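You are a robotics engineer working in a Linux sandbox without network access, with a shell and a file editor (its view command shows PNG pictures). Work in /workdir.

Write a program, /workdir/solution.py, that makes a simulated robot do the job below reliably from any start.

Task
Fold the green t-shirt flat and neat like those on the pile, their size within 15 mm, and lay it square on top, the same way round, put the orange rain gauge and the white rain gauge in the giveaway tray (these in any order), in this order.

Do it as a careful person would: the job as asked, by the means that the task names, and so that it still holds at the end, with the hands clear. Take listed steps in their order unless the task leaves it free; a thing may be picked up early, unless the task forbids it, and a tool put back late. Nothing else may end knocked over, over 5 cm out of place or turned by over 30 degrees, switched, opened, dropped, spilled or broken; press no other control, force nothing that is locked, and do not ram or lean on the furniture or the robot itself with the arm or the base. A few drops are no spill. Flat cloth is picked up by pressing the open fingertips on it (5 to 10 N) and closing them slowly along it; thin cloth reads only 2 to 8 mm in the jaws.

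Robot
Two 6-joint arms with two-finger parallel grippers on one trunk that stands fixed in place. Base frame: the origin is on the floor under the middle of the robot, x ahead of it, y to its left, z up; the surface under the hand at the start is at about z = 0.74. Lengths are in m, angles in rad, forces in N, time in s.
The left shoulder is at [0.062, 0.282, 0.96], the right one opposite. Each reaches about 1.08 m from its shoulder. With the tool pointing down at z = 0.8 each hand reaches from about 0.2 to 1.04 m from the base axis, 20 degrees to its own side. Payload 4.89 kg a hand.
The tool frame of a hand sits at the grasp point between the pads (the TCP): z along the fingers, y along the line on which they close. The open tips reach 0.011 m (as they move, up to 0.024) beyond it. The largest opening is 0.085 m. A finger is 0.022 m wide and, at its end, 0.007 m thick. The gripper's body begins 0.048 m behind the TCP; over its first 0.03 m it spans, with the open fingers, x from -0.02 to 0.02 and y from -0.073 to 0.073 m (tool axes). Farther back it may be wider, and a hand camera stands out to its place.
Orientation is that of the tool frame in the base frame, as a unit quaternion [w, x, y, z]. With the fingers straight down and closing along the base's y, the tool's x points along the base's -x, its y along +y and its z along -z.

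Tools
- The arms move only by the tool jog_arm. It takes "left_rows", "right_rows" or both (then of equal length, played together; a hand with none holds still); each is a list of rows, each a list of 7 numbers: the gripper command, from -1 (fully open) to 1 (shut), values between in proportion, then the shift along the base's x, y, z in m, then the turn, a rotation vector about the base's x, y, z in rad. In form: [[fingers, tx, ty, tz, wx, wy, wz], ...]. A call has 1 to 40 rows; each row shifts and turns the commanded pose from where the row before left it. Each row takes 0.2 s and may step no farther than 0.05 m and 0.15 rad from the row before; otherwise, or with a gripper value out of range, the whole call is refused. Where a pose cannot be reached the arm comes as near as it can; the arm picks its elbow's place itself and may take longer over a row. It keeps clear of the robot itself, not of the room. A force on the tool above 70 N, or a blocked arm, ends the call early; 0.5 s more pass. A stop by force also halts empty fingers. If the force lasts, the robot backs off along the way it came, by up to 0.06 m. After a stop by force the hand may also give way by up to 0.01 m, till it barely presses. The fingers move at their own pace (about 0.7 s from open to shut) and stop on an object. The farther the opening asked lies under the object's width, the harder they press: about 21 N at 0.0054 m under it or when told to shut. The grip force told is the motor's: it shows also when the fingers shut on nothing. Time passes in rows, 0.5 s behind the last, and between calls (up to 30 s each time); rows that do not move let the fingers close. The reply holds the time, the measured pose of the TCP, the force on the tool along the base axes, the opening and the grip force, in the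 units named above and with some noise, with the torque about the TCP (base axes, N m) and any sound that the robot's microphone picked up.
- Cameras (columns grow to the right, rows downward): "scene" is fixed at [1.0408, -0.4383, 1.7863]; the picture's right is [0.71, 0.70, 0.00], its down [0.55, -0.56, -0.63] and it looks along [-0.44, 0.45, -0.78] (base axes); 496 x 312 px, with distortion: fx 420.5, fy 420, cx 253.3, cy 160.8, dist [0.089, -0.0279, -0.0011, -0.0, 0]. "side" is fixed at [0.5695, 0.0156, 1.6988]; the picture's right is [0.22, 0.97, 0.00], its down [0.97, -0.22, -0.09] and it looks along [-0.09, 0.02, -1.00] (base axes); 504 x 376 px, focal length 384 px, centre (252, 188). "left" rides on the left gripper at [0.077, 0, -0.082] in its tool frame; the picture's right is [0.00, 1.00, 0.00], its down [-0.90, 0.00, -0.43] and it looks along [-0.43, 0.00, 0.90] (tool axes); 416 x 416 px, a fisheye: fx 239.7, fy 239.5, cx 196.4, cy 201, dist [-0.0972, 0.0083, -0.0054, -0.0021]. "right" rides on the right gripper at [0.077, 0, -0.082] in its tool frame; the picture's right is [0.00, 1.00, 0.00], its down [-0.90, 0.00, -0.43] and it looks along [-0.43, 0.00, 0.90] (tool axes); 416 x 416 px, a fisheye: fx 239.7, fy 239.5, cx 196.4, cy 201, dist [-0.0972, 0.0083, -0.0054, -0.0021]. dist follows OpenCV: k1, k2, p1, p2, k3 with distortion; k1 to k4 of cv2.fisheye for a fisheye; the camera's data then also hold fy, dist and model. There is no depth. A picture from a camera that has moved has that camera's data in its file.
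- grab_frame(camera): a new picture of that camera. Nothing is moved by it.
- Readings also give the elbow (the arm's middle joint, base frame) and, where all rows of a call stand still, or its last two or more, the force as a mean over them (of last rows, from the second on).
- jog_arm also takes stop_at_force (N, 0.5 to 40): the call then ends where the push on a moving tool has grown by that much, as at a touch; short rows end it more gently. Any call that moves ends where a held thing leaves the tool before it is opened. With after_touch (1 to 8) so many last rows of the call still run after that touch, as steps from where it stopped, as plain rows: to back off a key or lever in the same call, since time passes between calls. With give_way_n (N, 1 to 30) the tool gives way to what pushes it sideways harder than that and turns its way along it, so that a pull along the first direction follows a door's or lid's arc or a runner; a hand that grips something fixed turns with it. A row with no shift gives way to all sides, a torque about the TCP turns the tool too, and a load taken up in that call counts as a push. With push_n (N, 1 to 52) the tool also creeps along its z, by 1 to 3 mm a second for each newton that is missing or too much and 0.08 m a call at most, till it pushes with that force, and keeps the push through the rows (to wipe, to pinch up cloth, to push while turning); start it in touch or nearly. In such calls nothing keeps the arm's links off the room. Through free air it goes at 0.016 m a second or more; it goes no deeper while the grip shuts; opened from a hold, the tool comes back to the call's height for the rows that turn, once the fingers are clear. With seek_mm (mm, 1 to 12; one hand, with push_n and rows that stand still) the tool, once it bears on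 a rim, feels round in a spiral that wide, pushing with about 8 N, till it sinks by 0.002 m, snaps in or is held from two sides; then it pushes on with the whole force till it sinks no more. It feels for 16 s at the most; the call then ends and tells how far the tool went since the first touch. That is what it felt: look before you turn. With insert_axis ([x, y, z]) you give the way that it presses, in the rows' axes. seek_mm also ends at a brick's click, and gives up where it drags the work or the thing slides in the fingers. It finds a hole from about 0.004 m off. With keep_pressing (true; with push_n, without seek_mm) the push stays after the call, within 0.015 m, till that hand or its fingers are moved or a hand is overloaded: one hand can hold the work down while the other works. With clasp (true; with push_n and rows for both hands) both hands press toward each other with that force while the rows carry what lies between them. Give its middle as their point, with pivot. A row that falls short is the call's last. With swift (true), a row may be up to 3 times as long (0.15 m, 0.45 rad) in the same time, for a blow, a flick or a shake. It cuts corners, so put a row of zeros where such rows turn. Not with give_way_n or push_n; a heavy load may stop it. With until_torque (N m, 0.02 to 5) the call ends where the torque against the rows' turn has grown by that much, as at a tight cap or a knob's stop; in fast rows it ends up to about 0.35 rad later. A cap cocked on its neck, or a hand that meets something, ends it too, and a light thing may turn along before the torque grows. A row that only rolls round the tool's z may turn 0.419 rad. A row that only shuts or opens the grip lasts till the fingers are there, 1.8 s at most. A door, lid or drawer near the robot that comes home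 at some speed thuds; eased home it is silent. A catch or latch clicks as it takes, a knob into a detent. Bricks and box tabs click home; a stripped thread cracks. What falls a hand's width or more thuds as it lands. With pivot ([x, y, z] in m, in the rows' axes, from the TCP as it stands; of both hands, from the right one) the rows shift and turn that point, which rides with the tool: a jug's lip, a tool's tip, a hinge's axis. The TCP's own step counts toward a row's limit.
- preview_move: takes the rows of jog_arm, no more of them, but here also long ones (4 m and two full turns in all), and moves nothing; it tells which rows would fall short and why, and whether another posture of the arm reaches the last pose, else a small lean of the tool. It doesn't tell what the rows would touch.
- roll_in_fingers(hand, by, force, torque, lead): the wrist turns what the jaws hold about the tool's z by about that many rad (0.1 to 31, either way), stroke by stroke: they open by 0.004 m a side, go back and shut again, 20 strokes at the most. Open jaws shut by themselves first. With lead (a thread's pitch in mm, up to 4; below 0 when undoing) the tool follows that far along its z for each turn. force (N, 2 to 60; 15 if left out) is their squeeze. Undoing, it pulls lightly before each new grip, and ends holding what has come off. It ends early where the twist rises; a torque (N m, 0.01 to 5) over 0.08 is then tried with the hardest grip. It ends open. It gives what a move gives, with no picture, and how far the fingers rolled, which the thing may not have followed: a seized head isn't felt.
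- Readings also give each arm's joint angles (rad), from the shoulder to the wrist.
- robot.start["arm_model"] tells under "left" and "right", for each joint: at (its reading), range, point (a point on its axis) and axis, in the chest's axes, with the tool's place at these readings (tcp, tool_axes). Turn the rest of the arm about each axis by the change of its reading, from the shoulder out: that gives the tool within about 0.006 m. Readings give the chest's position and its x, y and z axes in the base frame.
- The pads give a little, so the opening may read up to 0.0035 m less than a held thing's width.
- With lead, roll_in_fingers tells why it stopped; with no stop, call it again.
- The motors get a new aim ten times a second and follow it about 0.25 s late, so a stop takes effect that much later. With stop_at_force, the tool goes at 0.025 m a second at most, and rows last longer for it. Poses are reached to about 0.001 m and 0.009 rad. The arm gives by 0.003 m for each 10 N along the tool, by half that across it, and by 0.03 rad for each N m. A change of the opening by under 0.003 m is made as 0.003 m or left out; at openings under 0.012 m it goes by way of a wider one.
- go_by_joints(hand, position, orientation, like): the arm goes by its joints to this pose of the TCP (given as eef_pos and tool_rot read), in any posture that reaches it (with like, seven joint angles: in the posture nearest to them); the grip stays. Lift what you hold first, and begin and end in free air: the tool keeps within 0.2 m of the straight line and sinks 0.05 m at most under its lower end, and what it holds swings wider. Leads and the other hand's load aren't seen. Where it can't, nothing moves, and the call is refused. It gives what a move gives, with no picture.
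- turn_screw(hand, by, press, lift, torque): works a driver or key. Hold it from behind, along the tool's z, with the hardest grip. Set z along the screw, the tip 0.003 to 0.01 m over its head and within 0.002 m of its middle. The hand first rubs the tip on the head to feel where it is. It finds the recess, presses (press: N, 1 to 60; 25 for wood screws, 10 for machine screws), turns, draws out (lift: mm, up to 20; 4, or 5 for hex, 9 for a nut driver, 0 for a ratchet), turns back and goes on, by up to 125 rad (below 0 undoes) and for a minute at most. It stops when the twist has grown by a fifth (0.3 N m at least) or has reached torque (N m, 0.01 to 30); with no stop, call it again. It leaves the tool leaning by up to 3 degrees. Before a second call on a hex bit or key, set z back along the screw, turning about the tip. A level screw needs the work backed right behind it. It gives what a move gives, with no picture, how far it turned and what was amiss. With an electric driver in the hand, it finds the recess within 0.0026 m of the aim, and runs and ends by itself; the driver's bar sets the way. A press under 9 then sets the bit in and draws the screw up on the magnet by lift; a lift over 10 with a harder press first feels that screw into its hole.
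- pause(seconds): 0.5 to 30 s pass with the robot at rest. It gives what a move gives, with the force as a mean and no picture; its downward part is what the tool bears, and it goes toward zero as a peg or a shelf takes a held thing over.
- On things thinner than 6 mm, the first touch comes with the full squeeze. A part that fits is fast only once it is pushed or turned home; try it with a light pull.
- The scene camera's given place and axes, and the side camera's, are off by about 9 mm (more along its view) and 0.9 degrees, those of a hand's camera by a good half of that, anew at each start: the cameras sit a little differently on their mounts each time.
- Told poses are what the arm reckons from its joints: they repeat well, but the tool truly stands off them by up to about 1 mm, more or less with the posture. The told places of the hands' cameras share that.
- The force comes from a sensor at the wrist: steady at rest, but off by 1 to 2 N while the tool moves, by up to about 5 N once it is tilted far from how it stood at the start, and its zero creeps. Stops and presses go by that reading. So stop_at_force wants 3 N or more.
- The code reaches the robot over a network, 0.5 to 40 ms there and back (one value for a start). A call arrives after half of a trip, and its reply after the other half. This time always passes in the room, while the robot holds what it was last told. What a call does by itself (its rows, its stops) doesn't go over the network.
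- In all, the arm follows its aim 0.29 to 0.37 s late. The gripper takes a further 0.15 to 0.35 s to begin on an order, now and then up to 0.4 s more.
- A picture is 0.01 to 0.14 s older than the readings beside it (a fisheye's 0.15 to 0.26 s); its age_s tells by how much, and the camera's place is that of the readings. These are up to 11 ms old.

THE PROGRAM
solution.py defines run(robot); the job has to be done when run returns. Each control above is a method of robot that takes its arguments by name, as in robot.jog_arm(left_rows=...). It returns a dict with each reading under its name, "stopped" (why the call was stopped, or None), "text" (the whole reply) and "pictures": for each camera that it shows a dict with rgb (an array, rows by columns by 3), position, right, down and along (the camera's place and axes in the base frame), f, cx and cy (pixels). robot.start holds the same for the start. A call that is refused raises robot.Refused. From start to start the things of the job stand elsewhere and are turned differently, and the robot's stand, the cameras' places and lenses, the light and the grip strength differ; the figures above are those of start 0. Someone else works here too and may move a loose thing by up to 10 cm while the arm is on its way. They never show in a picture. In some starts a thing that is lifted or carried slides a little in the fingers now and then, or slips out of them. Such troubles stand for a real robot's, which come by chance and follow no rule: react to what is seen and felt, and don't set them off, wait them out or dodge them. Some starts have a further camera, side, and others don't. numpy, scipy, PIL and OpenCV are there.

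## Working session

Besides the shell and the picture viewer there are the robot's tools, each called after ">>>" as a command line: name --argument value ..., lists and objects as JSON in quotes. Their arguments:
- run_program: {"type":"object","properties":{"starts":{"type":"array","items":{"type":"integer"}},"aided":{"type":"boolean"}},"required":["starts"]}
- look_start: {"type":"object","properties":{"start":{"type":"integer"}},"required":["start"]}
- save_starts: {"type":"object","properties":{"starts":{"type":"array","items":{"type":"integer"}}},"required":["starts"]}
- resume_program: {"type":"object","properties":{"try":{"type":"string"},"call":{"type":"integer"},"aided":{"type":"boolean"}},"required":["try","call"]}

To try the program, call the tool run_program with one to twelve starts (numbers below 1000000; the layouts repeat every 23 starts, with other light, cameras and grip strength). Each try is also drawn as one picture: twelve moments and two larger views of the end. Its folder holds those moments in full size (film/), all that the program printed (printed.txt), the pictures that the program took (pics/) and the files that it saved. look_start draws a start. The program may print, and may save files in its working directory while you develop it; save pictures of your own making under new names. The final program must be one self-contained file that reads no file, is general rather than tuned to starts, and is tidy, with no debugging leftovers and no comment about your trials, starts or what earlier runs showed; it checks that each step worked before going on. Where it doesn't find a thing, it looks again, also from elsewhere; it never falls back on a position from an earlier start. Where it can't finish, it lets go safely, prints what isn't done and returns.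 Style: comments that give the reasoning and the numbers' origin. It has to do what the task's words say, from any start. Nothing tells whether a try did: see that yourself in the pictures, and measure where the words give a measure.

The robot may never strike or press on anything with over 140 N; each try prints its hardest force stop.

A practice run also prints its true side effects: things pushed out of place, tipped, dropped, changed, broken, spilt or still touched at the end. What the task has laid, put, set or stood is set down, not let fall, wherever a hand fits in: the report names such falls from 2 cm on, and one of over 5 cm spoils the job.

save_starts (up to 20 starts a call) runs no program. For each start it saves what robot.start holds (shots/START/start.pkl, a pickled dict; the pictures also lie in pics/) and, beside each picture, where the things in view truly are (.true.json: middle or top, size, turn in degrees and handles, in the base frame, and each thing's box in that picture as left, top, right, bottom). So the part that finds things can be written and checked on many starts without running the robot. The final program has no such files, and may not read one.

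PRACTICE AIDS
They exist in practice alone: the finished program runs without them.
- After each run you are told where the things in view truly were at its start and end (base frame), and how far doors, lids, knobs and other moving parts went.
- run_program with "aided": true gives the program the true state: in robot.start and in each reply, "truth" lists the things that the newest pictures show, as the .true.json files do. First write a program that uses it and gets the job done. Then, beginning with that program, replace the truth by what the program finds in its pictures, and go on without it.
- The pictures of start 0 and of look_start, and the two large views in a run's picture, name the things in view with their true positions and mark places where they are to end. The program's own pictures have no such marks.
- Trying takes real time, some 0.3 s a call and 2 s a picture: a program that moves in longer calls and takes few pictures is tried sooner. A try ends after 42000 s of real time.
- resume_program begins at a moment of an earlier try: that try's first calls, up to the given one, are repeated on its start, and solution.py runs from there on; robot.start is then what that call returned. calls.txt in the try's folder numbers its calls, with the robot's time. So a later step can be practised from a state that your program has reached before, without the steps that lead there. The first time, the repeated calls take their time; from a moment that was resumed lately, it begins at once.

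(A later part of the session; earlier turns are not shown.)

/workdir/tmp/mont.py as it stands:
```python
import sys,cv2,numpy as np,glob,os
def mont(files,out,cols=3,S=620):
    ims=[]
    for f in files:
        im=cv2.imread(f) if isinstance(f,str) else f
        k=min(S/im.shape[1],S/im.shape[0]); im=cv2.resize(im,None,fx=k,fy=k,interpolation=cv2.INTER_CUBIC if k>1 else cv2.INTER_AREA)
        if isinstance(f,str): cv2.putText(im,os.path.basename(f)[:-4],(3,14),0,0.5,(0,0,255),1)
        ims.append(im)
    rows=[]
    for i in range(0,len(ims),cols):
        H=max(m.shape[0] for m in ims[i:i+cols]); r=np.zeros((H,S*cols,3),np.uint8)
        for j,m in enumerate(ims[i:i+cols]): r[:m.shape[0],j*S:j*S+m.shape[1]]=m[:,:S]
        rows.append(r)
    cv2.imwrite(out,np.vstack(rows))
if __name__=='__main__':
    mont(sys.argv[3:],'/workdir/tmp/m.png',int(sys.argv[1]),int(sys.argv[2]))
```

View /workdir/tmp/m.png

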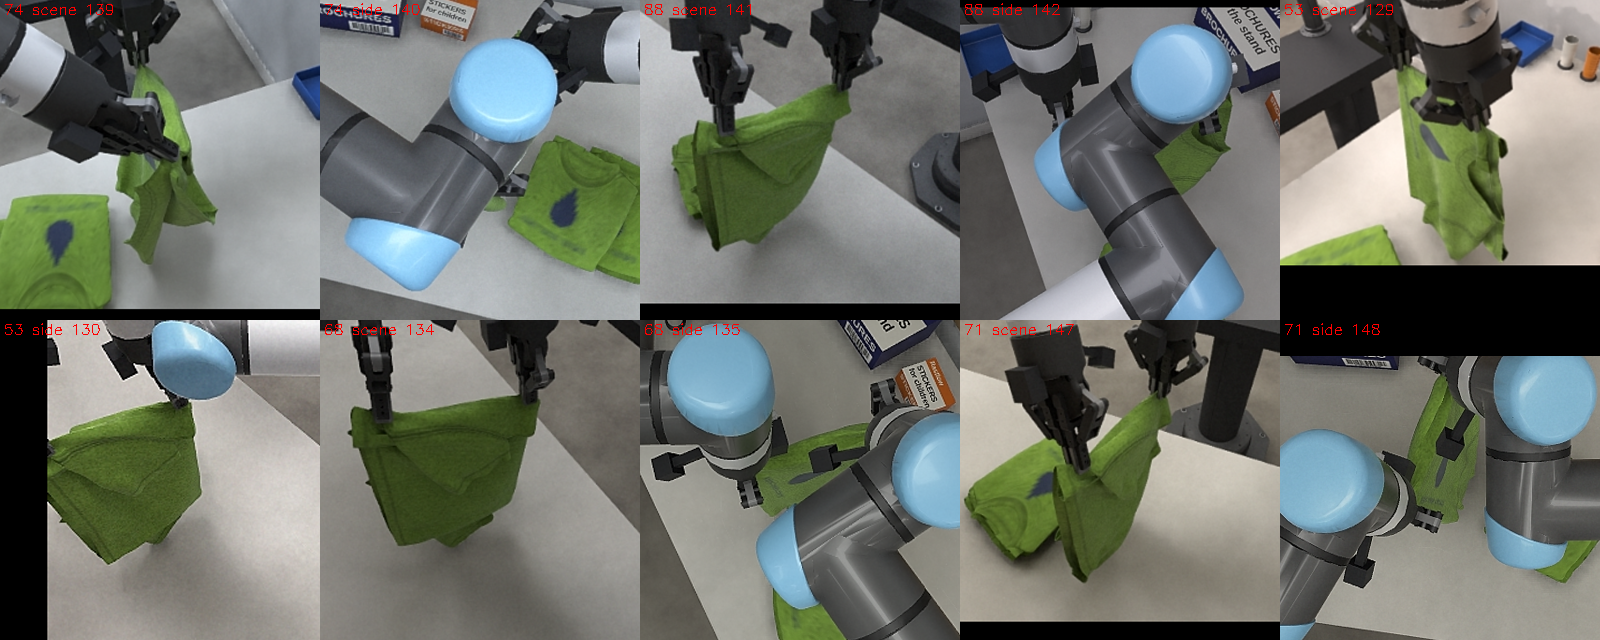

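```bash
cd /workdir && grep -h "take_off_pile>pinch>travel" runs/025_start*/log.txt | cut -c1-150 | awk '{print $1,$(NF-3)}' | tr '\n' ';'; cat tmp/seq.py; ls runs/025_start50/v*.png | wc -l;  python - <<'E'
import glob,cv2,numpy as np,os
fs=[f for f in sorted(glob.glob('runs/025_start50/v*.png')) if not any(k in f for k in('oblique','laid','home','none'))][8:]
ims=[]
for f in fs:
    im=cv2.imread(f); im=cv2.resize(im,(260,183),interpolation=cv2.INTER_AREA); cv2.putText(im,os.path.basename(f)[:-4],(3,14),0,0.45,(0,0,255),1); ims.append(im)
while len(ims)%6: ims.append(ims[0]*0)
cv2.imwrite('tmp/m.png',np.vstack([np.hstack(ims[i:i+6]) for i in range(0,len(ims),6)])); print(len(ims))
E
```

```text
jog#151 0.0032;jog#242 0.0051;jog#149 0.0044;jog#311 8;jog#312 0.0326;jog#162 0.0046;jog#378 9;SETBACK the;jog#154 0.0628;"""seq.py run starts [keys] : cropped views in order, one block per start"""
import sys,glob,pickle,cv2,numpy as np; sys.path[:0]=['/workdir/tmp','/workdir/dev']
from mont import mont
run=sys.argv[1]; cols=int(sys.argv[3]) if len(sys.argv)>3 else 6; F=[]
for s in sys.argv[2].split(','):
    fs=[f for f in sorted(glob.glob(f'/workdir/runs/{run}_start{s}/v*.png')) if 'look' not in f and 'oblique' not in f and 'none' not in f]
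    if len(sys.argv)>4: fs=eval('fs[%s]'%sys.argv[4])
    for f in fs:
        im=cv2.imread(f)
        if im.shape[1]>500: im=im[90:490,70:640]
        im=im.copy(); cv2.putText(im,s+':'+f.split('/')[-1][1:-4],(5,25),0,0.9,(0,0,255),2); F.append(im)
    F+=[np.zeros((10,500,3),'u1')]*(-len(F)%cols)
mont(F,'/workdir/tmp/m.png',cols,1980//cols)
51
36
```

View /workdir/tmp/m.png

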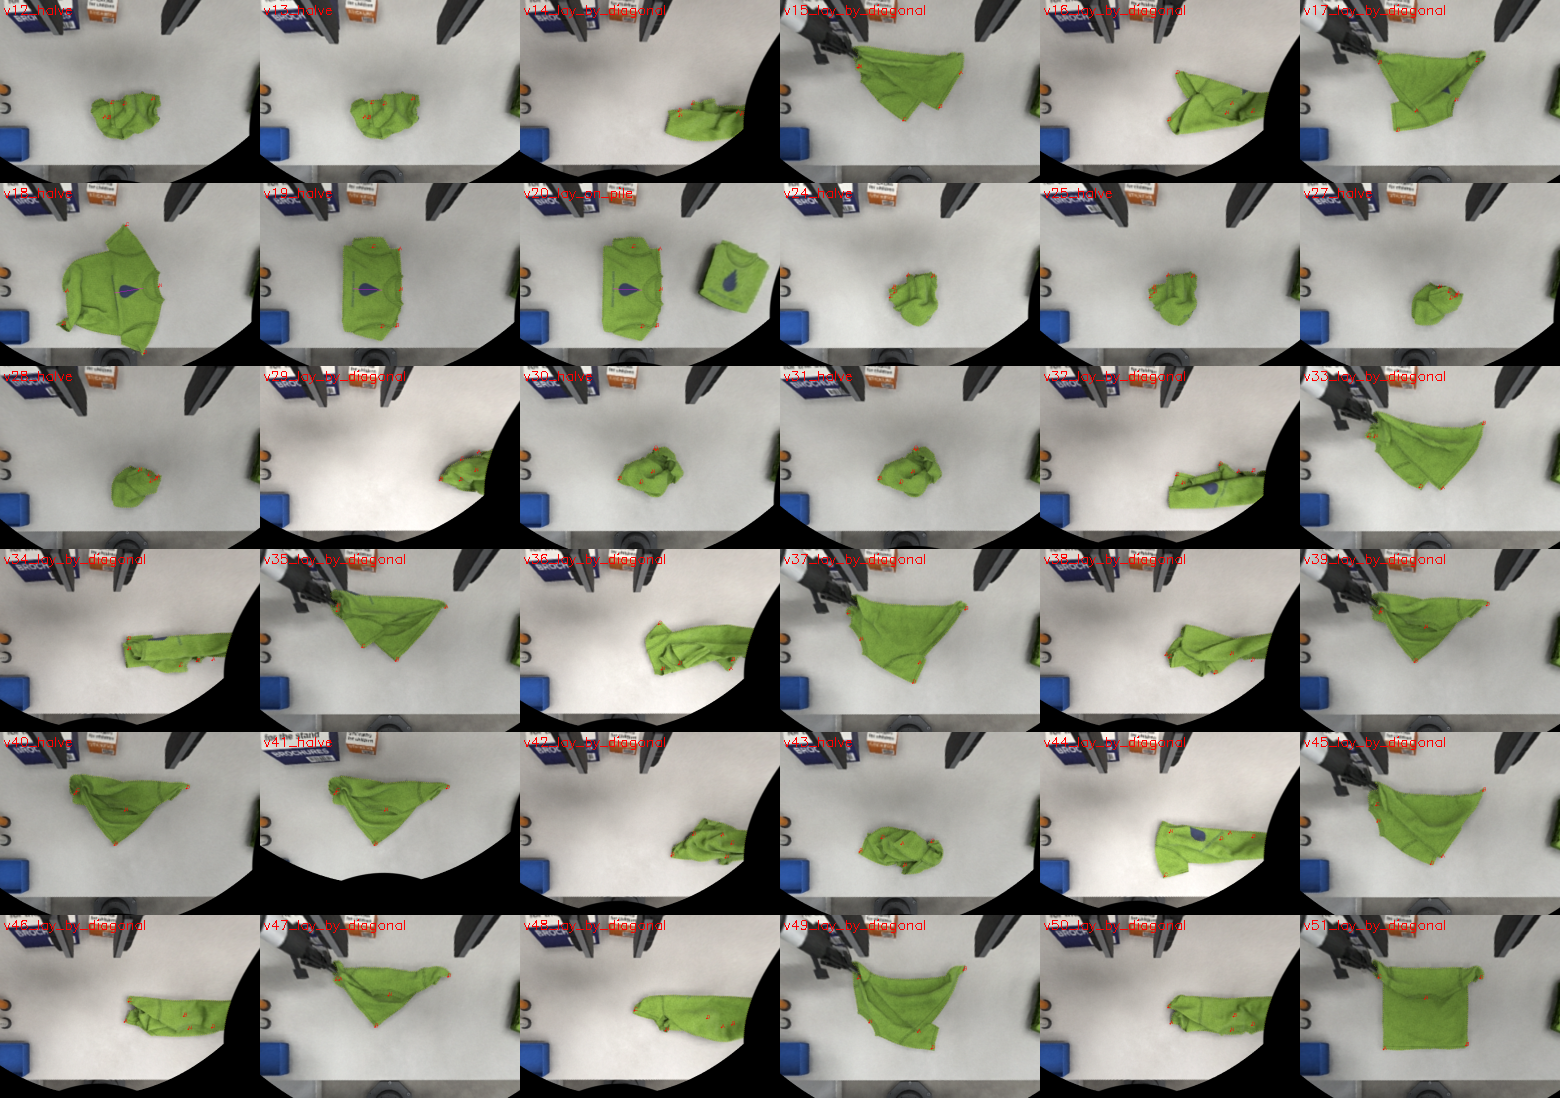

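```bash
cd /workdir && python - <<'E'
import cv2,numpy as np
ims=[cv2.resize(cv2.imread(f)[:400],None,fx=1.8,fy=1.8,interpolation=cv2.INTER_CUBIC) for f in ['runs/029_start53/v03_oblique.png','runs/029_start53/v05_oblique.png']]
im=np.hstack(ims); cv2.imwrite('tmp/m.png',np.vstack([im[:270],im[360:610]]))
E
```

```text
(no output)
```

View /workdir/tmp/m.png

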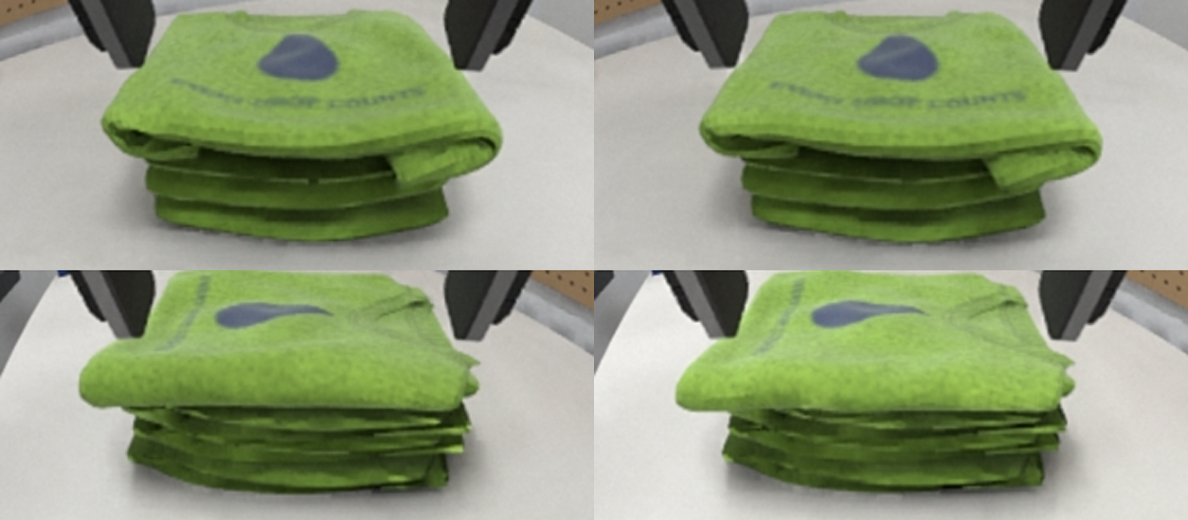

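```bash
cd /workdir && cat src/f_shirt.py
```

```text
# ---------------------------------------------------------------------------------------------------------
# The shirt

FOLD = -0.234  # the fold across the middle comes out 5 mm below the pinches, at half the shirt's length


def laying_steps(hold, half, pile, pile_way):
    """The carry to the pile and the Z that is laid on it. Hung from its left fold line, the halved shirt is drawn
    across the pile to the right, which lays down the right sleeve and side; going back lays the body over them,
    and the left sleeve and side trail beneath the hands. Moves are taut, so the hands' path sets both edges."""
    fold, way, length = half
    # A little stretch keeps the held line from sagging.
    span = hold.line + 0.008 * direction(hold.line)
    line, left = span * pile_way / way, 1j * pile_way
    middle = pile + pile_way * (((hold.middle - fold) / way).real - length / 2)

    def over(across, height, tilt=0.0, lean=0.0):
        # While the cloth hangs free its folded end is held lower, or that edge would curl up.
        return hold.at(middle + across * left - tilt * height * pile_way, line * np.cos(tilt) * turned(tilt),
                       PILE_TOP + height, abs(line) * np.sin(tilt), -lean * left)
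    lifted = hold.middle - 0.2j * way, span, PILE_TOP + 0.39
    carry = [hold.at(hold.middle - 0.03j * way, span, TABLE + 0.08), hold.at(*lifted, 0.03),
             *hold.swung(lifted, (middle + 0.2 * left - 0.05 * pile_way, line, lifted[2]), 0.04), over(0.2, 0.32, 0.2)]
    lay = [over(0.08, 0.26, 0.2), over(0, 0.2, 0.1), over(-0.06, 0.17), over(-0.207, 0.185), over(-0.1, 0.15),
           over(0.046, 0.05, lean=0.55), over(0.096, 0.022, lean=0.55)]
    return carry, lay


class Shirt:
    def __init__(self, arms, table, pile):
        self.arms, self.table, self.pile = arms, table, pile
        # The middle of the work: within both arms' reach, between the pile and the things set aside.
        self.spot = complex(min(table.near + 0.25, 0.84), np.clip(0, pile.middle.imag + 0.47, table.left - 0.48))
        self.grid = Grid(complex(table.near - 0.08, self.spot.imag - 0.6), complex(table.near + 0.68, self.spot.imag + 0.48),
                         0.0015)
        self.seen = None

    # Looking

    def shape(self, cam):
        view = colours(cam, self.grid.points, TABLE + 0.004)
        found = blobs(cloth_mask(view) & ~self.pile.hides(cam, self.grid.points), 0.01 / self.grid.step ** 2)
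        if not found:
            raise Setback("the shirt is not to be seen")
        return Shape(self.grid, view, found[0])

    def look(self, point=None):
        """The shirt in the right hand's picture; if it is not well inside that, it is looked at from over it."""
        places = self.table.lookouts("right", self.spot if point is None else point)
        for _ in range(len(places)):
            point = places.pop(0)
            cam = self.arms.view("right", point, 1.13, left=self.table.rest("left"))
            try:
                self.seen = self.shape(cam)
            except Setback:
                continue
            if abs(self.seen.middle + 0.02 - point) < 0.07:
                return self.seen
            places.insert(0, self.seen.middle + 0.02)
        raise Setback("the shirt is not to be seen")

    # Holding

    def pinch(self, poses, opening=0.045):
        """Press the tips on the cloth (the arm's give makes that about 8 N) and close them along it."""
        if poses is None:
            raise Setback("there is no way to reach the cloth there")
        for deeper in (0, 0.002):
            def above(dz):
                return {h: shifted(p, dz=dz - deeper) for h, p in poses.items()}
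            self.arms.travel(above(0.08), above(0.018), {**above(0), "time": 0.4}, {h + "_grip": 0 for h in poses},
                             **{h + "_grip": opening for h in poses})
            if all(self.arms.width(h) > PLY for h in poses):
                self.arms.holding.update(poses)
                return poses
            self.release(poses)
        raise Setback("the fingers found no cloth")

    def tip_pinch(self, hand, tip, inward, surface=TABLE, turn=0.0):
        return plan_pinch({hand: (tip + 0.017 * inward, 1j * inward)}, surface, turn,
                          standing=self.arms.pose(HANDS[hand == "left"]))

    def release(self, hands=HANDS, opening=0.038):
        """Open, and draw the fingers back along themselves, which leaves the pinched fold where it lies."""
        self.arms.holding.difference_update(hands)
        drawn = {h: advanced(self.arms.pose(h), -0.035) for h in hands}
        back, up = ({h: leaned(h, cx(p), p[2] + dz, p[3], cx(p[4:])) for h, p in drawn.items()} for dz in (0, 0.05))
        self.arms.move({h + "_grip": opening for h in hands}, {**back, "speed": 0.175}, {**up, "speed": 0.4}, swift=True)

    def put_down(self):
        """After a setback the free hands stand aside, and cloth that is still held is trailed down on the table.
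        Its lowest point, which is a free corner, then lies to the left."""
        arms = self.arms
        holders = [h for h in HANDS if h in arms.holding and arms.width(h) > PLY][-1:]
        arms.holding.clear()
        free = [h for h in HANDS if h not in holders]
        arms.play({h + "_grip": 0.05 for h in free})
        for hand in free + holders:
            p = arms.pose(hand)
            arms.play({hand: shifted(p, 0.03 * direction(self.spot - cx(p)), 0.07)})
        # One arm may be in the other's way, so the first has a second turn.
        for hand in free[1:] + free:
            arms.play({hand: self.table.rest(hand)}, speed=0.5, swift=True)
        for hand in holders:
            end = complex(self.spot.real - 0.04, max(self.spot.imag - 0.15, self.pile.middle.imag + 0.2))
            start = complex(end.real, min(end.imag + 0.3, self.table.left - 0.25))
            arms.play({hand: nearly_over(hand, start, 1.3)}, STILL, {hand: leaned(hand, end, TABLE + 0.04)},
                      speed=0.3, swift=True)
            self.release([hand])

    def hang(self, hold, middle, line, z, way, tilt=0.0, first=0.1):
        """Lift the cloth to hang there, or as little farther that way as the arms need to reach; returns where."""
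        middle = hold.nearest(way, middle, line, z, tilt)
        raised = (hold.middle + 0.2 * (middle - hold.middle), hold.line * turned(0.1 * turn_between(hold.line, line)),
                  TABLE + first)
        self.arms.move(hold.at(*raised), *hold.swung(raised, (middle, line, z), tilt), {"time": 0.2}, speed=0.3, swift=True)
        return middle

    def drag_down(self, hold, start, goal, line, depth, tilt=0.0, turn=0.0, lean=0.0):
        """Lower hanging cloth at 45 degrees or flatter, so that it lies down taut behind the hands. Fingers that
        lean back lay the pinched fold down flat."""
        way, last = direction(goal - start), line * turned(turn)
        goal = hold.nearest(-way, goal, last, TABLE + 0.012, lean=-lean * way)
        self.arms.move(hold.at(start, line, TABLE + min(depth, abs(goal - start) + abs(last - line) / 2 - 0.02), tilt),
                       hold.at(goal - 0.07 * way, last, TABLE + 0.052, lean=-lean * way),
                       {**hold.at(goal, last, TABLE + 0.012, lean=-lean * way), "speed": 0.12})

    # Spreading

    def free_tip(self, shirt, attempt):
        """The tip to hang the shirt from. The sleeve to the left of the print is best: the shirt then lands face up."""
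        mark = shirt.lettering()
        sleeves = shirt.sleeve_tip([1 if shirt.shows_print else -1]), shirt.sleeve_tip()
        outer = shirt.line[shirt.line.imag > shirt.middle.imag] - shirt.middle
        tips = ([shirt.tip(1j * mark[1])] if mark else []) + [sleeve[1:] for sleeve in sleeves if sleeve[0] < 0.007]
        tips += [shirt.tip(direction(outer[np.argmax(np.abs(outer))])), shirt.tip(1), shirt.tip(-1j), shirt.tip(-1)]
        tips = [tip for tip in tips if tip[0].real > self.table.near + 0.01 and any(self.tip_pinch(h, *tip) for h in HANDS)]
        if not tips:
            raise Setback("no part of the shirt is within reach")
        return tips[attempt % len(tips)]

    def lay_by_diagonal(self, tip, inward):
        """Hung from one corner, the shirt's lowest point is the opposite one. Laid down by these two, it shows a third.
        The left hand keeps its corner. Returns the shirt as it then lies."""
        arms, spot = self.arms, self.spot
        if self.tip_pinch("right", tip, inward) is None:
            arms.travel({"right": self.table.rest("right")})
            self.pinch(self.tip_pinch("left", tip, inward))
            self.put_down()
            tip, inward = self.look().tip(-1j)
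        self.pinch(self.tip_pinch("right", tip, inward))

        def right(y, z):
            return {"right": nearly_over("right", spot - 0.02 + 1j * y, z)}
        # The diagonal is 0.55 long: the shirt hangs clear, and is then trailed down with its tail toward the left hand.
        arms.move({"right": arms.raised("right", 0.08)}, {**right(0.1, 1.36), "speed": 0.4}, {"time": 0.6},
                  right(0, 1.25), right(-0.26, 1.165),
                  {**right(-0.4, 0.98), "left": leaned("left", spot + 0.03 + 0.08j, TABLE, beyond=0.36)},
                  STILL, speed=0.3, swift=True)
        tip, inward = self.shape(arms.picture("left")).tip(1j)
        if tip.imag < spot.imag - 0.14:
            raise Setback("the shirt hung short, so it was not held by a corner")
        self.pinch(self.tip_pinch("left", tip, inward))
        hold = Hold({h: pose(cx(arms.pose(h)), TABLE) for h in HANDS})
        start = self.hang(hold, spot - 0.15 - 0.05j, 0.42j, 1.117, -1)
        arms.move(STILL, hold.at(start, 0.42j, 1.057), {**hold.at(start + 0.33, 0.42j, TABLE + 0.027), "speed": 0.25})
        self.release(["right"])
        # The left hand leans out of the view.
        p = arms.pose("left")
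        arms.move({"left": leaned("left", cx(p), p[2], 0, -0.4j)}, swift=True)
        return self.shape(arms.view("right", spot - 0.05 - 0.1j, 1.17))

    def shake_out(self, tip, inward):
        """Held by a sleeve and the hem's corner on the same side, the shirt falls open. It is laid by one diagonal
        after another till that sleeve lies free beside the left hand with the print up."""
        arms, spot = self.arms, self.spot
        for _ in range(4):
            shirt = self.lay_by_diagonal(tip, inward)
            misfit, tip, inward = shirt.sleeve_tip()
            if misfit < 0.012 and shirt.shows_print and tip.imag > spot.imag - 0.05:
                break
            if misfit > 0.008:
                tip, inward = shirt.tip(-1)
            self.release(["left"])
            arms.travel({"left": self.table.rest("left")})
        else:
            raise Setback("no free sleeve shows beside the hem")
        hem = arms.pose("left")
        sleeve = self.pinch(self.tip_pinch("right", tip, inward, turn=turn_between(cx(hem) - tip, 1j)))
        hold = Hold({"left": hem, **sleeve}, corners=True)
        span, z, tilt = 0.335, TABLE + 0.507, 0.04
        start = self.hang(hold, spot + 0.33 - 0.01j, 0.28j, z, -1, tilt)
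        if arms.touches(hold.at(start, 1j * span, z, tilt)):
            span = abs(cx(arms.pose("left") - arms.pose("right"))) - 0.025
        # The line from the sleeve's tip to the hem's corner slants by 0.28 against the side seam.
        goal = complex(max(start.real - 0.55, self.table.near - 0.01), spot.imag + 0.04)
        self.drag_down(hold, start, goal, 1j * span, 0.497, tilt, -0.28)
        self.release()

    def hem_pinch(self, shirt):
        """Poses at both corners of an open shirt's straight hem, or None. Which hand takes which corner decides
        the face that comes up. The open shirt covers 0.17 square metres, a doubled one under 0.125."""
        misfit, origin, way = shirt.match(HEM_PIECE)
        left, right = (shirt.tip(way * (1j * side - 1), origin + way * mirrored(HEM_CORNER, side))[0]
                       + way * (0.022 - 0.02j * side) for side in ((1, -1) if shirt.shows_print else (-1, 1)))
        if misfit > 0.0105 or shirt.area < 0.125 or min(left.real, right.real) < self.table.near + 0.01:
            return None
        return plan_pinch({"left": (left, way), "right": (right, way)}, turn=turn_between(left - right, 1j))

    def lay_by_hem(self, poses):
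        """Hung from its hem the shirt sheds every fold. It is drawn toward the robot, on a far table till the hem
        hangs over the edge."""
        hold = Hold(self.pinch(poses), corners=True)
        line = 1j * min(abs(hold.line) + 0.005, 0.32)
        start = self.hang(hold, self.spot + 0.32, line, TABLE + 0.5, -1)
        self.drag_down(hold, start, start - min(0.52, start.real - self.table.near + 0.09), line, 0.455)
        self.release()

    # Folding

    def middle_pinch(self, shirt):
        """Poses for the fold across the middle; None unless the shirt lies face up at its full width there.
        Each pinch is measured from the lettering and, where that shows, from the armpit on its side."""
        mark = shirt.lettering()
        if mark is None:
            return None
        middle, way = mark
        targets = {}
        for hand in HANDS:
            out = SIDE[hand] * 1j * way
            armpit = shirt.notch(middle + HALF_CHEST * out)
            off = 0 if armpit is None else ((armpit - middle) / way).real
            point = middle + way * (FOLD - LETTERING + off / 2)
            half = shirt.reach(point, out)
            if abs(off) > 0.02 or abs(half - HALF_CHEST + 0.004) > 0.022 or shirt.reach(point, -way) < 0.1:
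                return None
            targets[hand] = point + out * (half - 0.02), way
        # On a far table the pinches move inward to stay on the table and within reach.
        for inset in (0, 0.015, 0.03):
            moved = {h: (point - SIDE[h] * 1j * way * inset, way) for h, (point, _) in targets.items()}
            poses = plan_pinch(moved, turn=turn_between(1j * way, 1))
            if poses and min(point.real for point, _ in moved.values()) > self.table.near + 0.012:
                return poses
        return None

    def fold_half(self, poses):
        """Pinched at both ends of a line and lifted, cloth hangs folded along it, and the fold is straight
        because it is taut. Drawn toward the hem's side, the lower half ends underneath; a slide of 0.12 beyond
        the hanging length pulls it flat."""
        hold = Hold(self.pinch(poses, 0.04))
        span, near = abs(hold.line), self.table.near
        # On a far table the fold lies farther left, for the left arm's reach and to leave room for the pile;
        # on a near one the right hand has to stay clear of the left shoulder.
        x = np.clip(near + 0.24, 0.51, 0.82)
        fold = complex(x, min(self.spot.imag + 0.12 + 1.5 * max(near - 0.43, 0), 0.31 * x, self.table.left - 0.26))
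        start = self.hang(hold, fold - 0.35j, span, TABLE + 0.28, 1j, first=0.2)
        self.drag_down(hold, start, fold, span, 0.23, lean=0.5)
        self.release(opening=0.03)

    def halved(self, shirt):
        """Middle of the fold, way to the collar and length of a shirt that is well folded in half, else None."""
        mark = shirt.lettering()
        if mark is None:
            return None
        fold, out, bow = shirt.edge(mark[0], -mark[1], 0.11)
        # The collar's points make the length, or the hem where it shows beyond the sloping shoulders.
        length = max(shirt.reach(fold + 1j * out * across, -out) for across in (-0.1, -0.058, 0.058, 0.1))
        if abs(fold - mark[0]) > 0.06 or bow > 0.01 or abs(np.angle(-out / mark[1])) > 0.07:
            return None
        return (fold, -out, length) if abs(length - PILE_SIZE.real) < 0.013 else None

    def halve(self):
        """Look, do the step that fits what is seen, and look again, till the shirt lies folded in half."""
        since_shake, stuck, before = [], 0, None
        for _ in range(14):
            shirt = self.look(None if before else self.seen.middle + 0.02)
            if self.halved(shirt):
                return
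            # A step that has left the shirt as it was is not tried in the same way again.
            same = before is not None and abs(shirt.middle - before.middle) < 0.01 and abs(shirt.area - before.area) < 0.002
            stuck, before = (stuck + 1) * same, shirt
            try:
                middle = since_shake.count("half") < 2 and self.middle_pinch(shirt)
                hem = not middle and since_shake.count("hem") < 2 and self.hem_pinch(shirt)
                if middle:
                    since_shake.append("half")
                    self.fold_half(middle)
                elif hem:
                    since_shake.append("hem")
                    self.lay_by_hem(hem)
                else:
                    since_shake.clear()
                    self.shake_out(*self.free_tip(shirt, stuck))
            except Setback as setback:
                print("Once more:", setback)
                self.put_down()
        raise Setback("the shirt would not fold in half")

    def side_pinch(self, half):
        """Poses on the left fold line of the halved shirt, near the fold and on the shoulder."""
        fold, way, length = half
        # That line is half the pile's width from the middle; the loose shoulder gives 6 mm more into the pinch.
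        points = [fold + way * (along + 0.5j * PILE_SIZE.imag) for along in (0.014 + 0.002j, length - 0.045 + 0.008j)]
        poses = plan_pinch({h: (point, 1j * way) for h, point in zip(HANDS, points)}, TABLE + 2 * PLY,
                           np.angle(1 / way), -0.35j)
        if poses is None:
            raise Setback("the halved shirt is out of reach")
        return poses

    def can_lay(self, poses, half, middle, way, clearance):
        steps = sum(laying_steps(Hold(poses), half, middle, way), [])
        return in_reach(*steps) and least_gap(steps, 2) > clearance

    def fetch_pile(self, poses, half):
        """Push the pile to where both hands reach all over it: not far, and best along a plain arc."""
        pile, near, goals = self.pile, self.table.near, []
        start = pile.middle, pile.way
        for x, y, way in product(np.arange(max(near + 0.14, 0.46), near + 0.42, 0.02),
                                 np.arange(self.seen.line.imag.min() - 0.15, pile.middle.imag - 0.05, -0.02),
                                 turned(np.arange(-0.4, 0.15, 0.1))):
            chord, turn = complex(x, y) - pile.middle, np.angle(way / pile.way)
            drift = np.angle(chord / (1j * pile.way)) - turn / 2
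            # The left hand has to get to the right of the pile's near end.
            stretch = abs(complex(x, y) - way * (0.11 + 0.2j) - cx(BASE["left"]))
            if stretch < 1.08 and abs(turn) < min(abs(chord) / 0.35 + 0.05, 0.8):
                strain = 3 * max(stretch - 1.02, 0) + 2 * max(x - 0.83, 0)
                goals.append((abs(chord) * (1 + 0.5 * abs(drift)) + 0.1 * abs(turn) + strain, complex(x, y), way))
        for _, *goal in sorted(goals, key=lambda goal: goal[0]):
            # The pile may end a good centimetre short of its goal.
            if (all(self.can_lay(poses, half, goal[0] - short, goal[1], CLEARANCE) for short in (0.02j, 0))
                    and can_push(start, goal) and can_push(goal, pile.home or start)):
                pile.push_to(goal)
                return
        raise Setback("there is no place at which both hands reach the pile")

    def lay_on_pile(self):
        self.pile.locate()
        for _ in range(4):
            half = self.halved(self.seen)
            if half is None:
                raise Setback("the halved shirt was disturbed")
            poses = self.side_pinch(half)
            if self.can_lay(poses, half, self.pile.middle, self.pile.way, CLEARANCE - 0.005):
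                break
            self.fetch_pile(poses, half)
            self.look(self.seen.middle + 0.02)
        else:
            raise Setback("the pile does not come within reach")
        carry, lay = laying_steps(Hold(self.pinch(poses, 0.04)), half, self.pile.middle, self.pile.way)
        self.arms.move(*carry, STILL, speed=0.3, swift=True)
        self.arms.move(*lay[:-1], {**lay[-1], "speed": 0.09}, speed=0.2)
        self.release(opening=0.03)

    def flaw(self):
        """What is amiss with the shirt on the pile, or None; the pile is from now on known by the shirt's drop."""
        pile, z = self.pile, PILE_TOP + 0.02
        self.arms.travel({"left": self.table.rest("left")})
        grid = around(pile.middle, 0.24, 0.001)
        view = colours(pile.picture(), grid.points, z)
        stack = Shape(grid, view, blobs(cloth_mask(view), 1)[0])
        drop = min(drops(grid, view), key=lambda drop: abs(drop[0] - pile.middle), default=None)
        if drop is None:
            return "its print is covered"
        pile.mark = (drop[0] - pile.middle) / pile.way, drop[1] / pile.way, z
        mark = stack.lettering()
        if mark is None:
            return "it is creased"
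        if abs(np.angle(mark[1] / pile.way)) > 0.12 or abs(pile.mark[0] + 0.026) > 0.02:
            return "it does not lie square"
        if not inside(stack.line, pile.middle, pile.way, PILE_SIZE + 0.03 + 0.03j).all():
            return "it sticks out"
        return None

    def take_off_pile(self):
        """Whatever of the shirt is on the pile goes back on the table."""
        pile = self.pile
        try:
            try:
                poses = self.tip_pinch("right", *self.shape(pile.picture()).tip(1j))
            except Setback:
                poses = None
            self.pinch(poses or self.tip_pinch("right", pile.middle + 0.03j * pile.way, pile.way, PILE_TOP + 3 * PLY))
        except Setback as setback:
            print("Once more:", setback)
        self.put_down()
        pile.mark = PILE_MARK

    def fold_onto_pile(self):
        """Returns what is still amiss after the last attempt, or None."""
        for attempts_left in (2, 1, 0):
            self.halve()
            try:
                self.lay_on_pile()
                flaw = self.flaw()
            except Setback as setback:
                flaw = str(setback)
                self.put_down()
            if flaw is None or not attempts_left and self.pile.mark is not PILE_MARK:
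                return flaw
            print("Once more:", flaw)
            self.take_off_pile()
            self.pile.push_home()
        raise Setback("the shirt is not folded on the pile")
```

```bash
cd /workdir && cat dev/x29.py && cat src/g_run.py && cat dev/hook.py
```

```text
from res import *
import prog
OPT=dict(comp=1,press=0,path=None,snaps=0,pinch=None)
PATH=[(0.2,0.32,0.2,0,1.57),(0.08,0.26,0.2,0,1.7),(0,0.2,0.1,0,1.9),(-0.06,0.17,0,0,2.0),(-0.207,0.185,0,0,2.0),(-0.1,0.15,0,0,1.57),(0.046,0.05,0,0.55,0.3),(0.096,0.022,0,0.55,0)]
def laying_steps(hold,half,pile,pile_way):
    fold,way,length=half; span=hold.line+0.008*direction(hold.line); own=span/way
    line,left=span*pile_way/way,1j*pile_way
    middle=pile+pile_way*(((hold.middle-fold)/way).real-length/2)
    def over(across,height,tilt,lean,slope,along=0):
        slope*=OPT['comp']; l=pile_way*(own.real+1j*own.imag*np.cos(slope))
        return hold.at(middle+across*left+(along-tilt*height)*pile_way,l*np.cos(tilt)*turned(tilt),PILE_TOP+height,abs(line)*np.sin(tilt)-own.imag*np.sin(slope),-lean*left)
    lifted=hold.middle-0.2j*way,span,PILE_TOP+0.39; Q=[over(*q) for q in OPT['path'] or PATH]
    return [hold.at(hold.middle-0.03j*way,span,TABLE+0.08),hold.at(*lifted,0.03),*hold.swung(lifted,(middle+0.2*left-0.05*pile_way,line,lifted[2]),0.04),Q[0]],Q[1:]
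def f(robot,run='025_start53',call=127):
    a,t,p,sh=state(robot,run,call); half=sh.halved(sh.seen); poses=sh.side_pinch(half)
    if OPT['pinch']:
        fold,way,length=half; u,v=OPT['pinch']
        poses=plan_pinch({h:(q,1j*way) for h,q in zip(HANDS,(fold+way*u,fold+way*(length+v)))},TABLE+2*PLY,np.angle(1/way),-0.35j)
    carry,lay=laying_steps(Hold(sh.pinch(poses,0.04)),half,p.middle,p.way)
    a.move(*carry,STILL,speed=0.3,swift=True)
    if OPT['snaps']:
        snap(a,'hang')
        for k in (slice(0,2),slice(2,4),slice(4,5)): a.move(*lay[k],speed=0.2); snap(a,'lay')
        a.move(*lay[5:-1],{**lay[-1],'speed':0.09},speed=0.2)
    else: a.move(*lay[:-1],{**lay[-1],'speed':0.09},speed=0.2)
    sh.release(opening=0.03); sh.flaw()
    if OPT['press']:
        yaw=np.angle(p.way*1j)
        for q in (-0.06-0.088j,0.03-0.088j,-0.06+0.088j):
            pt=p.middle+p.way*q
            a.travel({'right':pose(pt,0.9,yaw)},{'right':pose(pt,0.86,yaw)},{'right':pose(pt,PILE_TOP+0.019,yaw),'speed':0.05},right_grip=0.06)
            a.play({'time':1.5,'right':a.pose('right')},push_n=25); a.play({'right':pose(pt,0.9,yaw)})
        p.mark=PILE_MARK; sh.flaw()
# ---------------------------------------------------------------------------------------------------------

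def run(robot):
    arms, undone = Arms(robot), []

    def attempt(step):
        try:
            step()
            return True
        except (Setback, robot.Refused) as setback:
            undone.append(str(setback))
            return False

    try:
        table = Table(arms)
        pile = Pile(arms, table)
        shirt = Shirt(arms, table, pile)
        heap = shirt.look(pile.middle + 0.35j)
        arms.travel({"right": table.rest("right")})
        giveaways = Giveaways(arms, table, heap.line)
    except (Setback, robot.Refused) as setback:
        print("Nothing is done:", setback)
        return

    def fold():
        flaw = shirt.fold_onto_pile()
        if flaw:
            undone.append("the shirt is on the pile, but " + flaw)

    folded = attempt(giveaways.set_aside) and attempt(fold)
    if arms.holding:
        attempt(shirt.put_down)
    attempt(pile.push_home)
    attempt(lambda: arms.travel({"right": table.rest("right")}))
    attempt(giveaways.restore_tray)
    if folded:
        attempt(giveaways.fill_tray)
    else:
        undone.append("the shirt is not on the pile, so the gauges were not put in the tray")
    attempt(lambda: arms.travel({h: table.rest(h) for h in HANDS}))
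    print("Not done: " + "; ".join(undone) if undone else "The shirt is on the pile and both gauges are in the tray.")
"""Development wrapper: logs what the program does and sees, beside the truth."""
import sys,os,pickle,traceback,time
import numpy as np, cv2
import prog as P
from prog import *
np.set_printoptions(precision=3,suppress=True,linewidth=220)
G=type('G',(),dict(truth=[],n=0,calls=0,arms=None,opt={},cam=None))
def start_no(): return int(os.getcwd().split('start')[-1].split('_')[0])
def thing(name):
    t=[t for t in G.truth if t['name']==name and 'centre' in t]
    return max(t,key=lambda t:t['centre'][2]) if t else None
def where():
    return '>'.join(f.name for f in traceback.extract_stack() if 'prog.py' in f.filename and f.name not in('run','attempt','fold','play','move','until','<lambda>','<genexpr>','fold_onto_pile'))
def save(tag,rgb):
    G.n+=1; cv2.imwrite('v%02d_%s.png'%(G.n,tag),np.clip(rgb,0,255).astype('u1')[:,:,::-1])
def c(z): return None if z is None else '%.3f%+.3fj'%(z.real,z.imag)
class Robot:
    def __init__(s,r): s.r=r; s.start=r.start; s.Refused=r.Refused; G.truth=r.start.get('truth',[])
    def jog_arm(s,**k):
        t=time.time(); r=s.r.jog_arm(**k); G.calls+=1
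        print('  jog#%d t=%.1f'%(G.calls,r['clock']),where(),'L',np.array(r['left_eef_pos']),'%.4f'%r['left_grip_width'],'R',np.array(r['right_eef_pos']),'%.4f'%r['right_grip_width'],'F %.0f %.0f'%(np.linalg.norm(r['left_wrist_force']),np.linalg.norm(r['right_wrist_force'])),('STOP '+r['stopped'][:150]) if r['stopped'] else '', 'SOUND '+r['text'][r['text'].find('sound')-20:][:80].replace('\n',' ') if 'sound' in r['text'] else '')
        if G.opt.get('snap') and where().endswith('lay_on_pile') and k.get('swift'):
            for cam in ('scene','side'):
                try: cv2.imwrite('hang%03d_%s.png'%(G.calls,cam),s.grab_frame(cam)['pictures'][cam]['rgb'][:,:,::-1])
                except s.Refused: pass
        return r
    def grab_frame(s,camera):
        r=s.r.grab_frame(camera=camera); G.calls+=1; G.truth=r.get('truth',[]); return r
def wrap_(cls,name):
    def deco(f):
        o=getattr(cls,name); setattr(cls,name,lambda s,*a,**k:f(o,s,*a,**k))
    return deco
def draw(s,t):
    v=np.clip(s.view,0,255).astype('u1').copy(); px=lambda z:tuple(int(k) for k in s.grid.index(z)[::-1])
    for z in s.line[::4]: v[px(z)[::-1]]=(255,255,0)
    m=s.lettering()
    if m: cv2.line(v,px(m[0]),px(m[0]+0.12*m[1]),(255,0,255),1)
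    if t and 'own_corners' in t:
        for q,n in zip(t['own_corners']+[t['neck']],'ABDCN'): q=px(complex(*q[:2])); cv2.putText(v,n,q,0,0.45,(255,0,0),1); cv2.circle(v,q,2,(255,0,0),-1)
    return v,px
def shirt_truth(tag):
    t=thing('green t-shirt')
    if t: print('SHIRT',tag,'open',t.get('lies_open'),'own',t.get('own_corners'),'neck',t['neck'],'top',t['top_z'])
    return t
@wrap_(Arms,'picture')
def _(o,a,h): G.arms=a; G.cam=o(a,h); return G.cam
@wrap_(Arms,'calibrate')
def _(o,a,h,*x): r=o(a,h,*x); print('CAL',h,c(r),a.mount[h]*1000); return r
@wrap_(Table,'__init__')
def _(o,t,a): o(t,a); G.table=t; print('TABLE',t.near,t.left)
@wrap_(Setback,'__init__')
def _(o,e,*a): print('SETBACK',a,where()); o(e,*a)
@wrap_(Giveaways,'locate_gauge')
def _(o,g,col):
    try: r=o(g,col)
    except Setback: pickle.dump((G.cam,G.truth),open('g%03d.pkl'%G.calls,'wb')); raise
    t=thing(col+' rain gauge'); print('GAUGE',col,c(r),'err',t and c(r-complex(*t['centre'][:2])),t and t['tilt']); return r
@wrap_(Giveaways,'locate_tray')
def _(o,g):
    r=o(g); t=thing('giveaway tray'); print('TRAY',{k:len(v)*4 for k,v in g.load.items()},c(r[0]),'%.2f'%np.angle(r[1]),'err',t and (c(r[0]-complex(*t['centre'][:2])),'%.3f'%(np.angle((r[1]/turned(np.radians(t['yaw'])))**2)/2))); return r
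@wrap_(Pile,'locate')
def _(o,p):
    r=o(p); t=thing('folded green t-shirt'); print('PILE',c(p.middle),'%.3f'%np.angle(p.way),'err',t and (c(p.middle-complex(*t['centre'][:2])),'%.3f'%np.angle(p.way/turned(np.radians(t['yaw']+90)))),'home',p.home and (c(p.home[0]),'%.3f'%np.angle(p.home[1])),'lowest',[(c((complex(*q['centre'][:2])-complex(*t['centre'][:2]))/p.way),q['yaw']-t['yaw']) for q in G.truth if q['name']=='folded green t-shirt' and q.get('centre',[0,0,1])[2]<0.76]); return r
@wrap_(Pile,'push_to')
def _(o,p,g): print('SLIDE to',c(g[0]),'%.2f'%np.angle(g[1])); o(p,g)
@wrap_(Shirt,'shape')
def _(o,sh,cam):
    tag=where().replace('>look','').split('>')[-1] or 'first'; t=shirt_truth(tag); G.shirt=sh
    try: s=o(sh,cam)
    except Setback: save('none',colours(cam,sh.grid.points,TABLE)); raise
    save(tag,draw(s,t)[0]); pickle.dump((cam,t,sh.grid,(sh.pile.middle,sh.pile.way)),open('c%02d_%s.pkl'%(G.n,tag),'wb')); return s
@wrap_(Shirt,'halved')
def _(o,sh,s):
    r=o(sh,s); m=s.lettering()
    if m:
        fold,out,bow=s.edge(m[0],-m[1],0.11)
        if abs(fold-m[0])<0.1: print('HALF ok' if r else 'HALF no','below %.3f bow %.4f skew %.3f'%(abs(fold-m[0]),bow,np.angle(-out/m[1])),np.array([s.reach(fold+1j*out*a,-out) for a in(-0.1,-0.058,0.058,0.1)]))
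    return r
@wrap_(Shirt,'look')
def _(o,sh,*a):
    if G.arms.state['clock']>G.opt.get('clock',1e9): raise TimeoutError
    return o(sh,*a)
def oblique(a,mid,u,z=0.9,ks=(1,1j,-1j,-1)):
    V=[]; K=[]
    for k in ks:
        n=u*k; out=outward('right',mid); p=pose(mid-0.19*n,z,out+wrap(np.angle(n)-out),0.5*n)
        if reachable('right',p) and reachable('right',shifted(p,dz=0.1)):
            a.move({'right':a.raised('right',0.05)},{'right':shifted(p,dz=0.1)},{'right':p},STILL,speed=0.5,swift=True); K.append(a.picture('right')); V.append(K[-1]['rgb'][::-1,::-1][130:330,50:380])
    if V: save('oblique',np.vstack(V)); pickle.dump((K,mid,u),open('o%02d.pkl'%G.n,'wb'))
    a.move({'right':a.raised('right',0.12)})
def result(pile,tag):
    t=thing('green t-shirt'); p=thing('folded green t-shirt'); g=around(pile.middle,0.19,0.001); v=colours(G.cam,g.points,0.822)
    m,u=(complex(*p['centre'][:2]),turned(np.radians(p['yaw']+90))) if p else (pile.middle,pile.way)
    s=Shape(g,v,blobs(cloth_mask(v),1)[0]); v,px=draw(s,t)
    for q in m+u*np.array([-.122-.1075j,.122-.1075j,.122+.1075j,-.122+.1075j]): cv2.circle(v,px(q),2,(0,0,255),-1)
    if t and 'corners' in t:
        K=(cx(np.array(t['corners']))-m)/u; print('RESULT',tag,'corners',np.round(K,3),'sides',np.round(np.abs(K-np.roll(K,1)),3),'own',np.round((cx(np.array(t['own_corners']+[t['neck']]))-m)/u,3),'top',t['top_z'],'pile seen',bool(p))
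    L=(s.line-m)/u; k=s.lettering(); print('OUTLINE x %.3f %.3f y %.3f %.3f'%(L.real.min(),L.real.max(),L.imag.min(),L.imag.max()),'letters',k and (c((k[0]-m)/u),'%.3f'%np.angle(k[1]/u)),'mark',c(pile.mark[0]))
    save(tag,v); pickle.dump((G.cam,t,p,(pile.middle,pile.way)),open('c%02d_%s.pkl'%(G.n,tag),'wb'))
@wrap_(Shirt,'flaw')
def _(o,sh):
    r=o(sh); print('FLAW',r); result(sh.pile,'laid')
    if G.opt.get('oblique',1): oblique(sh.arms,sh.pile.middle,sh.pile.way)
    return r if G.opt.get('retry') else None
@wrap_(Pile,'push_home')
def _(o,p):
    try: o(p)
    finally:
        if p.mark is not PILE_MARK: result(p,'home')
def go(robot,f=None,**opt):
    G.opt=opt; sys.stdout=open('log.txt','w',buffering=1)
    try: (f or run)(Robot(robot))
    except Exception: print('CRASH',traceback.format_exc())
```

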